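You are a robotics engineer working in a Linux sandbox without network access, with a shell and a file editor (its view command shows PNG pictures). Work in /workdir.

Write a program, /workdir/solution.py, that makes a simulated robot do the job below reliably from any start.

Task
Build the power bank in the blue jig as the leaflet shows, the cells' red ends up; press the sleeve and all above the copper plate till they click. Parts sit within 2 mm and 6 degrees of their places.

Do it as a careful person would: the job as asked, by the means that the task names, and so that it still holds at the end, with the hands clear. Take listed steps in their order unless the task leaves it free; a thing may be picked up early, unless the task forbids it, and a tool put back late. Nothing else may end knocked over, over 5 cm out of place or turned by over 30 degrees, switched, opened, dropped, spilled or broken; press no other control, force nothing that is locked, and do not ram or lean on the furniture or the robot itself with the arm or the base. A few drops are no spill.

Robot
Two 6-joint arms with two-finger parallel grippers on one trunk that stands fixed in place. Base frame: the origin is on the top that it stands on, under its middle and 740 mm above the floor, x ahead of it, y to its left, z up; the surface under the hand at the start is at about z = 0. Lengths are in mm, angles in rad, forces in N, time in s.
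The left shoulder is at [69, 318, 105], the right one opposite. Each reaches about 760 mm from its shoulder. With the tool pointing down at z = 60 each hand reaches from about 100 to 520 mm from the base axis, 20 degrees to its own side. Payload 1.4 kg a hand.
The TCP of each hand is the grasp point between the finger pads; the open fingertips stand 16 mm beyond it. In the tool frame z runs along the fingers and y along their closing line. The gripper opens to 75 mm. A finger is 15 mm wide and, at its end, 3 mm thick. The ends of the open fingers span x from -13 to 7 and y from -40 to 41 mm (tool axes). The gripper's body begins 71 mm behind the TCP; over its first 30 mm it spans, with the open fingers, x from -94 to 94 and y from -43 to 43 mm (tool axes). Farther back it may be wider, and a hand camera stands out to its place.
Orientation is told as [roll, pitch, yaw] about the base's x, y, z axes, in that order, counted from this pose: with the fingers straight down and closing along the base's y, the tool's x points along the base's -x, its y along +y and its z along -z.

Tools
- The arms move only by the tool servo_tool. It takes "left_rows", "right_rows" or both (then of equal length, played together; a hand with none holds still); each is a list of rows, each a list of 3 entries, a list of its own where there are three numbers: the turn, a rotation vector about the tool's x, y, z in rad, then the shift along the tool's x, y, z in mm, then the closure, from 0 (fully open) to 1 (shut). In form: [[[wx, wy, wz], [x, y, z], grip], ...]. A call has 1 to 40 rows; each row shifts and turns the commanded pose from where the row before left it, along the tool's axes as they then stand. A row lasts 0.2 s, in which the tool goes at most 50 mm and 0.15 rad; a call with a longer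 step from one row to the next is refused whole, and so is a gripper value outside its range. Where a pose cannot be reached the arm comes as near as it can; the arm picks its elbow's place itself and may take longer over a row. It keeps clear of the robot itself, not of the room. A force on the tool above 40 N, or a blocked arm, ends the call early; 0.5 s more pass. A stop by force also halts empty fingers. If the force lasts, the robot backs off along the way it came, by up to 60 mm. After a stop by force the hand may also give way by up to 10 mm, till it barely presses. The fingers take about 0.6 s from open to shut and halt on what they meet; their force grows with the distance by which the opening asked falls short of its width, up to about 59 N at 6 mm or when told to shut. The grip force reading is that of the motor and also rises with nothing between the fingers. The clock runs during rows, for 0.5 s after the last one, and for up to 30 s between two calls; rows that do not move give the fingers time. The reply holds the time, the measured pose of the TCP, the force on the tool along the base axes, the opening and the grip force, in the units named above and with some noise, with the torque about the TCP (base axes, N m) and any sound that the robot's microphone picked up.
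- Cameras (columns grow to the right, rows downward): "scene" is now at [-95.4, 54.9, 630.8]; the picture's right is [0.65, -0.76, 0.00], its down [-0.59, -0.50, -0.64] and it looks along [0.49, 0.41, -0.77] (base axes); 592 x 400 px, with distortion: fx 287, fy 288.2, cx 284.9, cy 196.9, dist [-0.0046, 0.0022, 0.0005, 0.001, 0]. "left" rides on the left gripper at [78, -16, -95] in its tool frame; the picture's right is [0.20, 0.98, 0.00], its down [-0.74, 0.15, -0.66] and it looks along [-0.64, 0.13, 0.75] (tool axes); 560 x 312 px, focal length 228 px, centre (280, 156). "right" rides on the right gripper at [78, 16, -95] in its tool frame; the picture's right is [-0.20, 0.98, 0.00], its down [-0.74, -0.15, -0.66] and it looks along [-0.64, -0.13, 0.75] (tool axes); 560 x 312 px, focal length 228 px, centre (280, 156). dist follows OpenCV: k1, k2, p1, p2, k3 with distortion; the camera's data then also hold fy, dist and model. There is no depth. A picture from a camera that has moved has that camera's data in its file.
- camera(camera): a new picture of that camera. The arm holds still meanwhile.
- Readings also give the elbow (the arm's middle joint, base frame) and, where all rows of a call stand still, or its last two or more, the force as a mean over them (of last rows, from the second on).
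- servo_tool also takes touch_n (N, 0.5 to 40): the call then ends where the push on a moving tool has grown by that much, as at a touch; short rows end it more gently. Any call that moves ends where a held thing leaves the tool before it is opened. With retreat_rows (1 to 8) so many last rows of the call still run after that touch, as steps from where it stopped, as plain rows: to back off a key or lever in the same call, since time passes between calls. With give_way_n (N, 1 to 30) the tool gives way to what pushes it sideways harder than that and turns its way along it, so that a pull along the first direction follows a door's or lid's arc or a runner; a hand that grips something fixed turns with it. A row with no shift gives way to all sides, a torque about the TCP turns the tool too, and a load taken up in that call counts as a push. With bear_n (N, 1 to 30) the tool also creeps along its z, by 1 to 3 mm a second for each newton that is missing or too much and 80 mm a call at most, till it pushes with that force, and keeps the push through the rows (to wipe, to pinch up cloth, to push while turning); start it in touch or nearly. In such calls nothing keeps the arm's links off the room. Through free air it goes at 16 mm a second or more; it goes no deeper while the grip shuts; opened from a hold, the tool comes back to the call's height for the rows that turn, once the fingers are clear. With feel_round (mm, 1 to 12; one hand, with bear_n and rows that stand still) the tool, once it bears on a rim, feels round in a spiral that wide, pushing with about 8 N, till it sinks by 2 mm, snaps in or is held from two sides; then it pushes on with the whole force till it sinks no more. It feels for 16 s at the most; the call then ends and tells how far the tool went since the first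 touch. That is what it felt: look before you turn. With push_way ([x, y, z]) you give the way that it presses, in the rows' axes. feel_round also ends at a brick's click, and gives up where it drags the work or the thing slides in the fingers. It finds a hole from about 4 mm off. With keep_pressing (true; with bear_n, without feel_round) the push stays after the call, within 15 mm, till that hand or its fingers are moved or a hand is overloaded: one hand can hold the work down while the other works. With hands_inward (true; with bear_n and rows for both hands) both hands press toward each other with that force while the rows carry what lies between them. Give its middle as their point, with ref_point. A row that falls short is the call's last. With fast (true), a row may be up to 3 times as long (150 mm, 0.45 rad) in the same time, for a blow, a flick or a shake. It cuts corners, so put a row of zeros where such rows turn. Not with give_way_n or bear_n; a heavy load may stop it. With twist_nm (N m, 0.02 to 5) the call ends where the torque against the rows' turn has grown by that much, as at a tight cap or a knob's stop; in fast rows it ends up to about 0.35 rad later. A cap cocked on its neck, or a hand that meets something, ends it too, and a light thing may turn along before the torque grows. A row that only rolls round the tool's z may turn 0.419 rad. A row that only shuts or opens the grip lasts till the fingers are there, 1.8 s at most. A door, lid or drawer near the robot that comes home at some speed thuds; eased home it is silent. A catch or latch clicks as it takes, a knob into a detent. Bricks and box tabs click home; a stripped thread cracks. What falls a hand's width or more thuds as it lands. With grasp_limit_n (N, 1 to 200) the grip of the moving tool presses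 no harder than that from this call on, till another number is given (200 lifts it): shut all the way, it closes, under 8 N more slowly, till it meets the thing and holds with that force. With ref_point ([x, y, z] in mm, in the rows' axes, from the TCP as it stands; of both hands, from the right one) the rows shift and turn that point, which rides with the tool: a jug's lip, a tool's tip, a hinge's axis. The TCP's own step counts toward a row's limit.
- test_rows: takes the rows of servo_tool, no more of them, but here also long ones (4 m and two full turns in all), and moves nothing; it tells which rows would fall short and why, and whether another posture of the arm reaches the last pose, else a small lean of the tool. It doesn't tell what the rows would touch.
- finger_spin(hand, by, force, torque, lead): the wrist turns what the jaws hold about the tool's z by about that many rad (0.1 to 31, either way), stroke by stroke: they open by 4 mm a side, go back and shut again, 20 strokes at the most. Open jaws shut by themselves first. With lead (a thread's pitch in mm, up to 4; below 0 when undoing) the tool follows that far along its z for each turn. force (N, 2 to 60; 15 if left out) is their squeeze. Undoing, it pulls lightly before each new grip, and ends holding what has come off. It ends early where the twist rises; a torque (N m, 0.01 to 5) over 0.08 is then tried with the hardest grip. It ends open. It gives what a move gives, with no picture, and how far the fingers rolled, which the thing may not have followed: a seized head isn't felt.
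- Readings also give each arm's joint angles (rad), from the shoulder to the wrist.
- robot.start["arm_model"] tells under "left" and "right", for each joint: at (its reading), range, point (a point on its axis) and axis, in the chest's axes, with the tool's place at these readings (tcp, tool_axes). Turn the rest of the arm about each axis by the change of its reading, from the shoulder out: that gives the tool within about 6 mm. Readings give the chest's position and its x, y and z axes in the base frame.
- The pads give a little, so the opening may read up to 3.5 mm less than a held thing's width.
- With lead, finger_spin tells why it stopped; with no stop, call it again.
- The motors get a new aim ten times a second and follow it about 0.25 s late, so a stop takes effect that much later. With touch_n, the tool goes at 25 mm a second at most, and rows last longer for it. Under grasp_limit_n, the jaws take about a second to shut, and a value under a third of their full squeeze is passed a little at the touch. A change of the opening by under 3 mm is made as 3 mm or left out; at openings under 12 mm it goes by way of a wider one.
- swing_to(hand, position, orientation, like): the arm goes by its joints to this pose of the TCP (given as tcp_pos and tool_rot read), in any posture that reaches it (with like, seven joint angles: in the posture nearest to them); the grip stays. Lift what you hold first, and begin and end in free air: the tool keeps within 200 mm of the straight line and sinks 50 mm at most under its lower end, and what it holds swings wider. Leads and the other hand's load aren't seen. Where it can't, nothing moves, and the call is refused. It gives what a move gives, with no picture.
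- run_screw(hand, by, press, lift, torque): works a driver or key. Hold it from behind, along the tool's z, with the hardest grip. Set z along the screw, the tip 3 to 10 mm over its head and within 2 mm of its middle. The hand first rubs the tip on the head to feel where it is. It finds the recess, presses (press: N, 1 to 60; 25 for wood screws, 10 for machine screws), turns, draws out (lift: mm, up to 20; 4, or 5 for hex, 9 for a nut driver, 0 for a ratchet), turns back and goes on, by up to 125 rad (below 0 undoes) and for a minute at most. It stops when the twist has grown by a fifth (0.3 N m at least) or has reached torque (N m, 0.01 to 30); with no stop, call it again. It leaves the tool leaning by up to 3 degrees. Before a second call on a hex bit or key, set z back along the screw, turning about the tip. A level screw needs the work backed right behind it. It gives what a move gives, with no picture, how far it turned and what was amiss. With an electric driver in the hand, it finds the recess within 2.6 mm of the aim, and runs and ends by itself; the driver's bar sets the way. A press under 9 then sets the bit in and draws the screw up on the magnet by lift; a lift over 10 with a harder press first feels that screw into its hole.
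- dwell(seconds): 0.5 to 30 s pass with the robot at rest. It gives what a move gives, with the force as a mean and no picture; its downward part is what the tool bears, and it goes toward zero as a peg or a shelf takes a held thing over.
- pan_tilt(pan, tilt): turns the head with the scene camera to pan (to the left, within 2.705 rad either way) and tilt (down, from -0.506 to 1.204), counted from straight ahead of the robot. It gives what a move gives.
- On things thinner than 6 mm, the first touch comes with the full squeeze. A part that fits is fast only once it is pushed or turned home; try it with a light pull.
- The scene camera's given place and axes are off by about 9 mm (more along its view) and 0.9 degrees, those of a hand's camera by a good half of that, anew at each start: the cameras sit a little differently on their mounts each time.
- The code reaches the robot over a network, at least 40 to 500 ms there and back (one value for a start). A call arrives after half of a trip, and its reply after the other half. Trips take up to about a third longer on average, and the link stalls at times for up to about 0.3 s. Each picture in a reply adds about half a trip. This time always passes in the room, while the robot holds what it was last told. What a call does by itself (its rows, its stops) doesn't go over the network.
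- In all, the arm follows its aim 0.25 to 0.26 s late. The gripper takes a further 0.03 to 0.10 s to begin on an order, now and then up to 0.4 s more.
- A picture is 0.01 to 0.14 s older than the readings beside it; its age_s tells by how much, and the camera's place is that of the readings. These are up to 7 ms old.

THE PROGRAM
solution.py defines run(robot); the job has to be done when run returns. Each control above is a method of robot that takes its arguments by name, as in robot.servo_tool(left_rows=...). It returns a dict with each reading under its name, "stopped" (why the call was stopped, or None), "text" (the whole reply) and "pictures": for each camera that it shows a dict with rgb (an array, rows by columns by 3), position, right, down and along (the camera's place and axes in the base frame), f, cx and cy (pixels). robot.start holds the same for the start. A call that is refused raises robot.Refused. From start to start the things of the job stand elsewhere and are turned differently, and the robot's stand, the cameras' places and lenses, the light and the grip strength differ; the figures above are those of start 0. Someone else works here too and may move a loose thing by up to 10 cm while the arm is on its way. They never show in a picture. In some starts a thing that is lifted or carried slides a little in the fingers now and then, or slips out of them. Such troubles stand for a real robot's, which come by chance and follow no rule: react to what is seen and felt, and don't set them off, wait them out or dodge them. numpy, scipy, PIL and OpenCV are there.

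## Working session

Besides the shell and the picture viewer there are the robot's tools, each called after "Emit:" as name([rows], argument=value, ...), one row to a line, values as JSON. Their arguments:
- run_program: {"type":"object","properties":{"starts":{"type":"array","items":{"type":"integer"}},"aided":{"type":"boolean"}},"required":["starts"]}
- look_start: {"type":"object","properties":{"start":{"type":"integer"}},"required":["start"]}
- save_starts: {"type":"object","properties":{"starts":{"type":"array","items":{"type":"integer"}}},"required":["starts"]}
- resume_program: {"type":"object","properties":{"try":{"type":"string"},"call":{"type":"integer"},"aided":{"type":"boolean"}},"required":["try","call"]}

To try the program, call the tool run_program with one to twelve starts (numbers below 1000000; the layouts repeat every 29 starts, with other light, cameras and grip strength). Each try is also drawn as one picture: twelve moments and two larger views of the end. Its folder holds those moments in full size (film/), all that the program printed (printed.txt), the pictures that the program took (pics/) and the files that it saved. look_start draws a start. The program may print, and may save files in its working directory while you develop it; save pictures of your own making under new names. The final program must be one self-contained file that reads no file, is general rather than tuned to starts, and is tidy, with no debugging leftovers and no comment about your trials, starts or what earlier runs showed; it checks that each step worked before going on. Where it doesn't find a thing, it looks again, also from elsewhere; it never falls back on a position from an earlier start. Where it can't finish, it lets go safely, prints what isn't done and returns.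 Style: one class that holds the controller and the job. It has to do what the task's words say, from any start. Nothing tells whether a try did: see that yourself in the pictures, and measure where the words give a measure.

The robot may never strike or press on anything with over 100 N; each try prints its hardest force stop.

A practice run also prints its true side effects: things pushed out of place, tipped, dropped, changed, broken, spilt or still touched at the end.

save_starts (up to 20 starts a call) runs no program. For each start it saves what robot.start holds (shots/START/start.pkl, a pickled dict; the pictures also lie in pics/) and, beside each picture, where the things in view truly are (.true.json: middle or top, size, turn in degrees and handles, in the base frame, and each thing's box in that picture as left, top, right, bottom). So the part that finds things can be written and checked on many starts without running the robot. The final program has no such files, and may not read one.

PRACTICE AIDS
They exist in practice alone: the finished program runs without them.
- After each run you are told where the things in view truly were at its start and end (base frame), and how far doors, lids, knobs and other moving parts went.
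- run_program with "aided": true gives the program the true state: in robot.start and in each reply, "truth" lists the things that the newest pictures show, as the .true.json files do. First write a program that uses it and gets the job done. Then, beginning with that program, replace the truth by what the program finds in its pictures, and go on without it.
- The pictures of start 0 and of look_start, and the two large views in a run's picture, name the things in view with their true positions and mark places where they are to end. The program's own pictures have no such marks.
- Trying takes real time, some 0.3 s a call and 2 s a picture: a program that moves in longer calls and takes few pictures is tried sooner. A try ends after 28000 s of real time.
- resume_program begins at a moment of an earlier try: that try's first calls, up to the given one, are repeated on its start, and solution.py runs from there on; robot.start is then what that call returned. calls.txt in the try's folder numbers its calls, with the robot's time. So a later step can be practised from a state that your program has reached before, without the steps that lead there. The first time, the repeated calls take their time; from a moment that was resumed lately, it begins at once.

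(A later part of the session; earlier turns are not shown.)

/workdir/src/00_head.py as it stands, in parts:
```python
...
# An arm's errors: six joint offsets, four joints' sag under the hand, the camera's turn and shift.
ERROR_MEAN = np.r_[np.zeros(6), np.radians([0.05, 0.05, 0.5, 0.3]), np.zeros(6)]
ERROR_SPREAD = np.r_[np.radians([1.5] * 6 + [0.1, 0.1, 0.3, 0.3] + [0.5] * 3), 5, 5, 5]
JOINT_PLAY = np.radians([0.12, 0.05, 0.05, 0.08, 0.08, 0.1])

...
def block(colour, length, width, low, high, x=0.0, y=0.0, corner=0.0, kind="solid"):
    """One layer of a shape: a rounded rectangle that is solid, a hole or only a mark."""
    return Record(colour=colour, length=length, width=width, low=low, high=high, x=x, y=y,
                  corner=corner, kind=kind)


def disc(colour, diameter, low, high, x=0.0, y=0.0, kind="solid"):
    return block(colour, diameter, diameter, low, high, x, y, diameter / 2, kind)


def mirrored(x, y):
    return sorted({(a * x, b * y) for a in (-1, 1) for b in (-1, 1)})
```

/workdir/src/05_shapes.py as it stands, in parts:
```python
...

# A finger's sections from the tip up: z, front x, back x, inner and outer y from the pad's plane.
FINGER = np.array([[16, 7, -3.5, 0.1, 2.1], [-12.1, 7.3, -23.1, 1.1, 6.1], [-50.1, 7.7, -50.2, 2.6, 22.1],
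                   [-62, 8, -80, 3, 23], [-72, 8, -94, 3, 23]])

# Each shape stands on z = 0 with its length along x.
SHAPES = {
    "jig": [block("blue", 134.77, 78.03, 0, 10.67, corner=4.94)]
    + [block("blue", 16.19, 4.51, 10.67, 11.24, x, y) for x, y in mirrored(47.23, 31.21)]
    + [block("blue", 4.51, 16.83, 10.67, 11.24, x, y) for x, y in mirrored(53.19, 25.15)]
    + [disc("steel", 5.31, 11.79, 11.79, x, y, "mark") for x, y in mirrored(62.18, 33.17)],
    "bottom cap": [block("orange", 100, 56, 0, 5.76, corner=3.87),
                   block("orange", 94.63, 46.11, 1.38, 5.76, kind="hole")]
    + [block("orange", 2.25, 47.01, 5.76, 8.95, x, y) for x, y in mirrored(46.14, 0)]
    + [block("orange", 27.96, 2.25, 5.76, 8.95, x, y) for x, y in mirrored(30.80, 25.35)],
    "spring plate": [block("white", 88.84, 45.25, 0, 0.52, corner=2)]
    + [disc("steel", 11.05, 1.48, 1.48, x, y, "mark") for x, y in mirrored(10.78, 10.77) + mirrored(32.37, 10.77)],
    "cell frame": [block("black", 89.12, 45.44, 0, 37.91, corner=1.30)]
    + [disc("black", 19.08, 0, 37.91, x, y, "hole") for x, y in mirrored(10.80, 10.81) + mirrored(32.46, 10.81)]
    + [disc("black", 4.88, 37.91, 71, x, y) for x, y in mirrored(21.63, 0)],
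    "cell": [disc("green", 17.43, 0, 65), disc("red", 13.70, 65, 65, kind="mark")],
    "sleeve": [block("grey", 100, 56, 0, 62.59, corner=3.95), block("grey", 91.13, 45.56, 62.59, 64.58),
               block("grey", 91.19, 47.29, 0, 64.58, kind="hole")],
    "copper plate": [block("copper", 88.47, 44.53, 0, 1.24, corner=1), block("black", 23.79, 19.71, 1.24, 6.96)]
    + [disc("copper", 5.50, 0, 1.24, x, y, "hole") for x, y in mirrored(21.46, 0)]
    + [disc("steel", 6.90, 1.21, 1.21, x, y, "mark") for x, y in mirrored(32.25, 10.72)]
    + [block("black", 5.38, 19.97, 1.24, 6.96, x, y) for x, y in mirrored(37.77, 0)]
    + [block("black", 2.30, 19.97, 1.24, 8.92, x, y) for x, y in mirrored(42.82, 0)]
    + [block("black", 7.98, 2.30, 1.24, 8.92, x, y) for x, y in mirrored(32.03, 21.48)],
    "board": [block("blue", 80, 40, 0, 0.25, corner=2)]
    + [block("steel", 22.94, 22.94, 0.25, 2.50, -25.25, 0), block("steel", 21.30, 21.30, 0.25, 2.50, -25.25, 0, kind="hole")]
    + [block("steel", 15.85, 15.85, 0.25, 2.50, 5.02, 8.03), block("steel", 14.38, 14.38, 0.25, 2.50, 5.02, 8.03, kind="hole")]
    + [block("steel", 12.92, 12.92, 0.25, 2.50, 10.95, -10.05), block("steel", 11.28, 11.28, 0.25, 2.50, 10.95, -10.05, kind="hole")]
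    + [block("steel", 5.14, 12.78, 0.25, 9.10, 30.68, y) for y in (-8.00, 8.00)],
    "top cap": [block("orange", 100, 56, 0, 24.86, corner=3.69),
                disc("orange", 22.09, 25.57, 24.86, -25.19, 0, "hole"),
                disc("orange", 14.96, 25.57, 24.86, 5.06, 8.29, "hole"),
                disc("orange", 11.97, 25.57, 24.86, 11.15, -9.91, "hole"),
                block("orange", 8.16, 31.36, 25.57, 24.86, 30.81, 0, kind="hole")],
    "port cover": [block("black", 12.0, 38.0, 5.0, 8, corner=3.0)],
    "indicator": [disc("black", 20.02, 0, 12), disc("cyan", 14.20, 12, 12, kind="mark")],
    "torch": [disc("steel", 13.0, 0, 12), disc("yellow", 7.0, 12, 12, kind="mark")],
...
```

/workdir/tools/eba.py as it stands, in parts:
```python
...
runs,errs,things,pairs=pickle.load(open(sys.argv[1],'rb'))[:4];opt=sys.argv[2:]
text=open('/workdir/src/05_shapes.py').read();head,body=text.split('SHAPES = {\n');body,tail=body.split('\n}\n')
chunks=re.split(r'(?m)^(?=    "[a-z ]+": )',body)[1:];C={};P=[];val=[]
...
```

View /workdir/view/a.png

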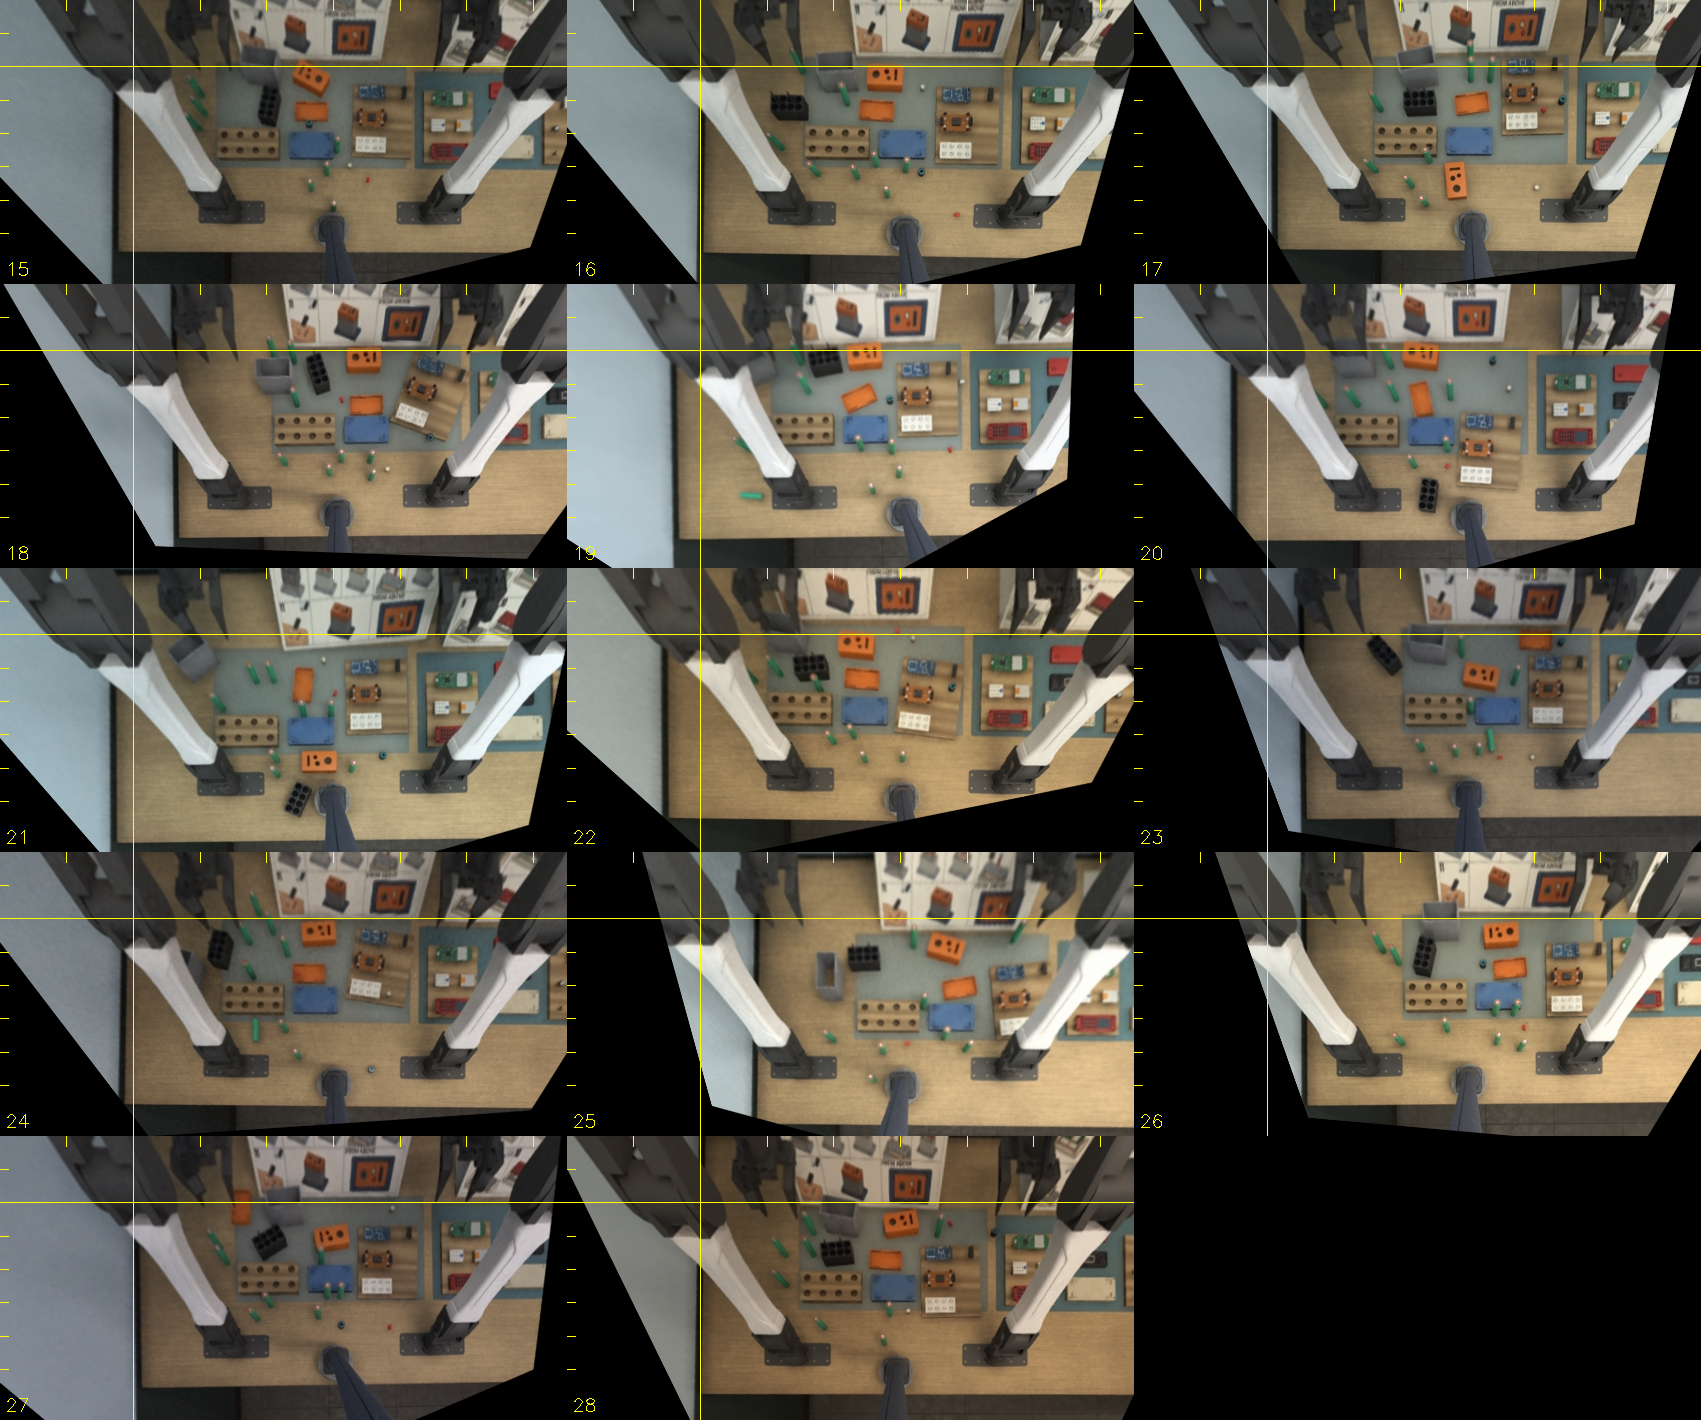

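```bash
cd /workdir; python - <<'E'
import re
s=open('src/05_shapes.py').read()
i=s.index("# A finger's sections")
s=s[:i]+'''# A finger's sections from the tip up: z, front x, back x, inner and outer y from the pad's plane.
FINGER = np.array([[16, 7, -4.9, 0, 2.8], [-10.5, 6.9, -28.2, 0.7, 7.6], [-42, 7, -57.3, 3, 20.6],
                   [-60, 7.5, -90, 3.5, 24], [-71, 8, -94, 3.5, 24]])
# Balls that cover the rest of the hand: centre in the tool frame and radius.
PALM = np.array([(x, y, -88, 20) for x in (-74, -42, -10) for y in (-42, -14, 14, 42)]
                + [(78, -14, -95, 19), (78, 14, -95, 19), (40, 0, -110, 22), (0, 0, -120, 25),
                   (-44, 0, -125, 40), (-44, 0, -166, 42)])

# Each shape stands on z = 0 with its length along x.
SHAPES = {
    "jig": [block("blue", 134.5, 78.0, 0, 10.5, corner=5.0)]
    + [block("blue", 16.0, 4.4, 10.5, 13.5, x, y) for x, y in mirrored(47.1, 31.2)]
    + [block("blue", 4.4, 16.0, 10.5, 13.5, x, y) for x, y in mirrored(53.1, 25.1)]
    + [disc("steel", 5.4, 11.7, 11.7, x, y, "mark") for x, y in mirrored(62.2, 33.2)],
    "bottom cap": [block("orange", 100, 56, 0, 6.0, corner=3.8),
                   block("orange", 90.0, 46.0, 1.8, 6.0, kind="hole")]
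    + [block("orange", 2.2, 47.0, 6.0, 10.2, x, y) for x, y in mirrored(46.1, 0)]
    + [block("orange", 28.0, 2.2, 6.0, 10.2, x, y) for x, y in mirrored(31.0, 24.1)],
    "spring plate": [block("white", 89.0, 45.0, 0, 1.0, corner=2)]
    + [disc("steel", 11.0, 1.5, 1.5, x, y, "mark") for x, y in mirrored(10.8, 10.8) + mirrored(32.4, 10.8)],
    "cell frame": [block("black", 89.0, 45.3, 0, 38.0, corner=1.3)]
    + [disc("black", 19.1, 0, 38.0, x, y, "hole") for x, y in mirrored(10.8, 10.8) + mirrored(32.4, 10.8)]
    + [disc("black", 4.8, 38.0, 73, x, y) for x, y in mirrored(21.6, 0)],
    "cell": [disc("green", 17.8, 0, 65), disc("red", 13.7, 65, 65, kind="mark")],
    "sleeve": [block("grey", 100, 56, 0, 62.0, corner=3.9), block("grey", 94.4, 50.4, 62.0, 65.0),
               block("grey", 90.5, 46.5, 0, 65.0, kind="hole")],
    "copper plate": [block("copper", 88.7, 44.7, 0, 1.3, corner=1), block("black", 24.0, 19.9, 1.3, 7.0)]
    + [disc("copper", 5.5, 0, 1.3, x, y, "hole") for x, y in mirrored(21.6, 0)]
    + [disc("steel", 6.9, 1.3, 1.3, x, y, "mark") for x, y in mirrored(32.4, 10.8)]
    + [block("black", 5.4, 20.0, 1.3, 7.0, x, y) for x, y in mirrored(37.8, 0)]
    + [block("black", 2.3, 20.0, 1.3, 9.0, x, y) for x, y in mirrored(42.0, 0)]
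    + [block("black", 8.0, 2.3, 1.3, 9.0, x, y) for x, y in mirrored(32.1, 21.5)],
    "board": [block("blue", 80, 40, 0, 1.6, corner=2)]
    + [block("steel", size + wall, size + wall, 1.6, 4.0, x, y, kind=kind)
       for size, x, y in ((21.3, -25.1, 0), (14.3, 5.1, 8.1), (11.3, 11.1, -10.0))
       for wall, kind in ((1.7, "solid"), (0, "hole"))]
    + [block("steel", 5.3, 12.8, 1.6, 10.0, 30.7, y) for y in (-8.0, 8.0)],
    "top cap": [block("orange", 100, 56, 0, 25.0, corner=3.8),
                disc("orange", 22.0, 23, 25.0, -25.1, 0, "hole"),
                disc("orange", 14.9, 23, 25.0, 5.1, 8.2, "hole"),
                disc("orange", 11.9, 23, 25.0, 11.1, -9.9, "hole"),
                block("orange", 8.1, 31.2, 23, 25.0, 30.8, 0, kind="hole")],
    "port cover": [block("black", 12.0, 38.0, 5.0, 8.0, corner=3.0)],
    "indicator": [disc("black", 20.0, 0, 12.0), disc("cyan", 14.2, 12.0, 12.0, kind="mark")],
    "torch": [disc("steel", 13.0, 0, 12.0), disc("yellow", 7.0, 12.0, 12.0, kind="mark")],
    "button": [disc("red", 10.0, 0, 14.0)],
    "rack": [block("wood", 182.0, 90.0, 0, 20.0, corner=3)]
    + [disc("wood", 20.1, 2, 20.0, x, y, "hole") for x, y in mirrored(22.0, 21.9) + mirrored(66.0, 21.9)],
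    "tray": [block("wood", 160.0, 220.0, 0, 8.0, corner=3)],
}
'''
open('src/05_shapes.py','w').write(s)
s=open('src/00_head.py').read()
s=s.replace("np.radians([0.05, 0.05, 0.5, 0.3])","np.radians([0.12, 0, 0.5, 0.25])").replace("[0.1, 0.1, 0.3, 0.3]","[0.1, 0.1, 0.15, 0.25]")
s=s.replace("JOINT_PLAY = np.radians([0.12, 0.05, 0.05, 0.08, 0.08, 0.1])","JOINT_PLAY = np.radians([0.11, 0.08, 0.08, 0.1, 0.1, 0.1])\nFRICTION = np.radians(0.2)  # by which a joint trails its command")
open('src/00_head.py','w').write(s)
E
cat runs/009_start11/calls.txt | head -8; sed -n 1,200p tools/eba.py; df -h /workdir | tail -1
```

```text
1 6.6 s servo_tool
2 13.3 s servo_tool
3 14.8 s servo_tool
4 15.7 s servo_tool
5 16.6 s servo_tool
6 17.5 s servo_tool
7 18.4 s servo_tool
8 19.4 s servo_tool
"""edge bundle adjustment: eba.py data.pkl [write] [truth] [extra]"""
exec(open('/workdir/dev/vis.py').read())
import re,scipy.sparse as sp
runs,errs,things,pairs=pickle.load(open(sys.argv[1],'rb'))[:4];opt=sys.argv[2:]
text=open('/workdir/src/05_shapes.py').read();head,body=text.split('SHAPES = {\n');body,tail=body.split('\n}\n')
chunks=re.split(r'(?m)^(?=    "[a-z ]+": )',body)[1:];C={};P=[];val=[]
only=[o[5:].split(',') for o in opt if o.startswith('only=')]
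for c in chunks:
    name=c.split('"')[1]
    if not any(t.name==name for t in things) or (only and name not in only[0]): C[name]=c;continue
    def sub(m):
        k=(name,m.group(0))
        if k not in P: P.append(k);val.append(float(m.group(0)))
        return '_p[%d]'%P.index(k)
    C[name]=re.sub(r'\d+\.\d+',sub,c)
val=np.array(val);val0=val.copy()
def layers(name,val): return eval('{'+C[name]+'}',dict(globals(),_p=val))[name]
def vec(L): return np.array([[k.length,k.width,k.low,k.high,k.x,k.y,k.corner] for k in L],float)
D={n:np.array([vec(layers(n,val+np.eye(len(val))[i]))-vec(layers(n,val)) for i in range(len(val))]) for n in C}
v=V();W={w.name:w for r in runs for w in loadviews(v,r)}
for h in errs: v.arms[h].errors=errs[h]
if 'repair' in opt:
    new=[];v.sightings=[]
    for n,w in W.items():
        v.place_view(w);v.mask_fingers(w)
        for k,t in enumerate(things):
            c=carry(t.pose,Z*5);d=norm(c-w.pose[:3,3]);px=v.project(w,c)
            if d>260 or not(0<px[0]<560 and 0<px[1]<330) or (c-w.pose[:3,3])@w.pose[:3,2]<40 or getattr(t,'run',n[:3])!=n[:3]: continue
            if t.name in('cell','sleeve','board') and n[:3]=='006' and int(n[4:7])>(80 if t.name=='board' else 23): continue
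            f=v.fit(w,[(t.name,I4)],t.pose,spread(.3,.5,1.5,1),[(o.name,o.pose) for o in things if o is not t and getattr(o,'run',n[:3])==n[:3]])
            if f.score>.3 and f.share>.35: new.append((n,k))
    pairs=new
names=sorted({n for n,_ in pairs});dl={n:np.zeros(6) for n in names}
for n in names: v.place_view(W[n]);v.mask_fingers(W[n])
NV=len(names);oV=32;oT=oV+6*NV;oP=oT+4*len(things);oX=oP+len(val);N=oX+2*7+1;bias=0;ext=np.zeros((2,7));t0=[t.pose.copy() for t in things]
H_=list(SIDE)
def setview(w):
    v.place_view(w);e=ext[H_.index(w.camera)];_,ways,_=v.chain(v.arms[w.camera],w.joints);pts=v.chain(v.arms[w.camera],w.joints)[0]
    w.ed=np.c_[np.eye(3),unit(pts[2]-pts[1]),unit(pts[3]-pts[2]),unit(pts[4]-pts[3])]
    w.pose[:3,3]+=w.ed@e[:6];w.f=228.3*(1+e[6])
    w.o=w.tool[:3,3].copy();d=dl[w.name];w.pose=pose(w.o+d[3:],turn(d[:3]))@pose(-w.o)@w.pose
for it,width in enumerate([2,2,1.5,1.5,1,1,1,.7,.7,.7,.5,.5,.5] if 'quick' not in opt else [1,.7,.5,.5]):
    for n in C: SHAPES[n]=layers(n,val);v.models[n]=v.model_of(SHAPES[n])
    for n in names: setview(W[n])
    Hs=np.zeros((N,N));g=np.zeros(N);res=[];fits={}
    for n,ti in pairs:
        w=W[n];t=things[ti];arm=v.arms[w.camera];hi=H_.index(w.camera)
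        seen=v.seen_edges(w,[(t.name,I4)],t.pose,[(o.name,o.pose) for o in things if o is not t and getattr(o,'run',n[:3])==n[:3] and (n,things.index(o)) in pairs] if 0 else [(things[k].name,things[k].pose) for m,k in pairs if m==n and k!=ti])
        if len(seen.rows)<6: continue
        off,mer=v.edge_offers(w,seen,np.ceil(2*width+1));pull=mer*np.exp(-.5*(off/width)**2);b=np.arange(len(pull)),pull.argmax(1);off,pull=off[b],pull[b]
        lum=lambda k:cv2.remap(w.image,np.float32(seen.pixels+(off[:,None]+k)*seen.normals)[None],None,cv2.INTER_LINEAR)[0].mean(1)+5
        con=(lum(1.5)-lum(-1.5))/(lum(1.5)+lum(-1.5));off=off-bias*con
        fits[n,ti]=Record(seen=seen,pull=pull,count=len(pull))
        So=v.slopes(w,seen,t.pose[:3,3]);Sv=-v.slopes(w,seen,w.o)
        L=vec(SHAPES[t.name]);li=seen.rows[:,11].astype(int);p=carry(inverse(t.pose),seen.rows[:,:3]);l=L[li];q=p[:,:2]-l[:,4:6]
        rad=np.minimum(l[:,6],l[:,:2].min(1)/2);inner=l[:,:2]/2-rad[:,None];nn=unit(q-np.clip(q,-inner,inner));sg=np.sign(q)
        push=So[:,3:]@t.pose[:3,:3];hi_=np.abs(p[:,2]-l[:,3])<1e-6;lo_=(np.abs(p[:,2]-l[:,2])<1e-6)&~hi_
        Jl=np.c_[push[:,:2]*sg/2,push[:,2]*lo_,push[:,2]*hi_,push[:,:2],(push[:,:2]*(nn-sg)).sum(1)*(rad>0)]
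        Jp=np.einsum('nk,pnk->np',Jl,D[t.name][:,li])
        Jf=((seen.pixels-w.centre)*seen.normals).sum(1)
        J=np.c_[Sv@v.levers(arm,w.joints,w.o),Sv,So[:,2:],Jp,Sv[:,3:]@w.ed,Jf,con]
        cols=np.r_[16*hi+np.arange(16),oV+6*names.index(n)+np.arange(6),oT+4*ti+np.arange(4),oP+np.arange(len(val)),oX+7*hi+np.arange(7),N-1]
        wt=pull/(.3**2*max(1,len(pull)/60));Hs[np.ix_(cols,cols)]+=J.T*wt@J;g[cols]+=J.T@(wt*off);res.append(off[pull>.2])
    def prior(i,Wm,e): Hs[i:i+len(e),i:i+len(e)]+=Wm;g[i:i+len(e)]+=Wm@e
    for k,a in enumerate(v.arms.values()):
        prior(16*k,np.diag(ERROR_SPREAD**-2.),ERROR_MEAN-a.errors);prior(oX+7*k,np.diag((np.array([3]*6+[.01])*(1 if 'extra' in opt else 1e-4))**-2.),-ext[k])
    for k,n in enumerate(names): prior(oV+6*k,np.linalg.inv(v.play_in(v.arms[W[n].camera],W[n].joints,W[n].o)),-dl[n])
    for k,t in enumerate(things):
        e=gap(t.pose,t0[k])[2:];sd=np.array([.3,30,30,getattr(t,'zsd',.1)])
        if 'truth' in opt and getattr(t,'truth',None) is not None: e[1:3]=np.array(t.truth)-t.pose[:2,3];sd[1:3]=.35
        prior(oT+4*k,np.diag(sd**-2.),e)
    prior(oP,np.eye(len(val))/1.5**2,val0-val)
    Ci=np.linalg.inv(Hs);d=Ci@g
    for k,a in enumerate(v.arms.values()): a.errors=a.errors+d[16*k:][:16]
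    for k,n in enumerate(names): dl[n]+=d[oV+6*k:][:6]
    for k,t in enumerate(things): t.pose=nudge(t.pose,np.r_[0,0,d[oT+4*k:][:4]])
    val+=d[oP:oX];ext+=d[oX:-1].reshape(2,7);bias+=d[-1];res=np.concatenate(res)
    A=np.array(list(dl.values()))
print('bias %.2f'%bias,'n',len(res),'rms',res.std().round(3),'dl',np.degrees(A[:,:3].std(0)),A[:,3:].std(0))
for k,a in enumerate(v.arms.values()): print(np.degrees(a.errors[:13]),a.errors[13:],ext[k][:6],(ext[k][6]*100).round(2))
print(' '.join('%s%s'%(t.name[:6],np.r_[t.pose[:3,3]-np.r_[t.truth if getattr(t,'truth',None) is not None else (0,0),0]].round(1)) for t in things))
sd=np.diag(Ci)[oP:oX]**.5
for n in C:
    if any(k[0]==n for k in P): print(n,' '.join('%s>%.2f%s'%(k[1],val[i],'?' if sd[i]>.3 else '') for i,k in enumerate(P) if k[0]==n))
if 'write' in opt:
    out=''
    for n in C:
        used={}
        def sub(m):
            i=int(m.group(1))
            if i not in used:
                x=round(val[i],2)
                while x in used.values(): x=round(x+.01,2)
                used[i]=x
            return '%.2f'%abs(used[i]) if used[i]>=0 else '0'
        out+=re.sub(r'_p\[(\d+)\]',sub,C[n])
    open('/workdir/src/05_shapes.py','w').write(head+'SHAPES = {\n'+out+'\n}\n'+tail)
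    pickle.dump((runs,{h:a.errors for h,a in v.arms.items()},things,pairs),open(sys.argv[1],'wb'))
ims={}
for (n,ti),f in fits.items():
    t=things[ti];w=W[n];ims.setdefault(t.name,[]).append((f.pull.sum()/norm(t.pose[:3,3]-w.pose[:3,3])**2,n,f))
show=[o[5:].split(',') for o in opt if o.startswith('show=')]
tile([overlay(v,W[n],[f],box=(640,450),pad=8,title=n) for name in (show[0] if show else ims) for _,n,f in sorted(ims[name],key=lambda e:-e[0])[:(6 if len(show[0])<2 else 3) if show else 1]],3,'/workdir/view/a.png')
if 'dump' in opt:
    out={}
    for n in names:
        w=W[n];arm=v.arms[w.camera];out[n]=(w.camera,w.joints,np.linalg.solve(v.levers(arm,w.joints,w.o)[:,:6],dl[n]),dl[n],v.loads(arm,w.joints),sum(m==n for m,_ in pairs))
    pickle.dump(out,open('/tmp/dl.pkl','wb'))
/dev/vda        252G  1.9G   80G   3% /
```

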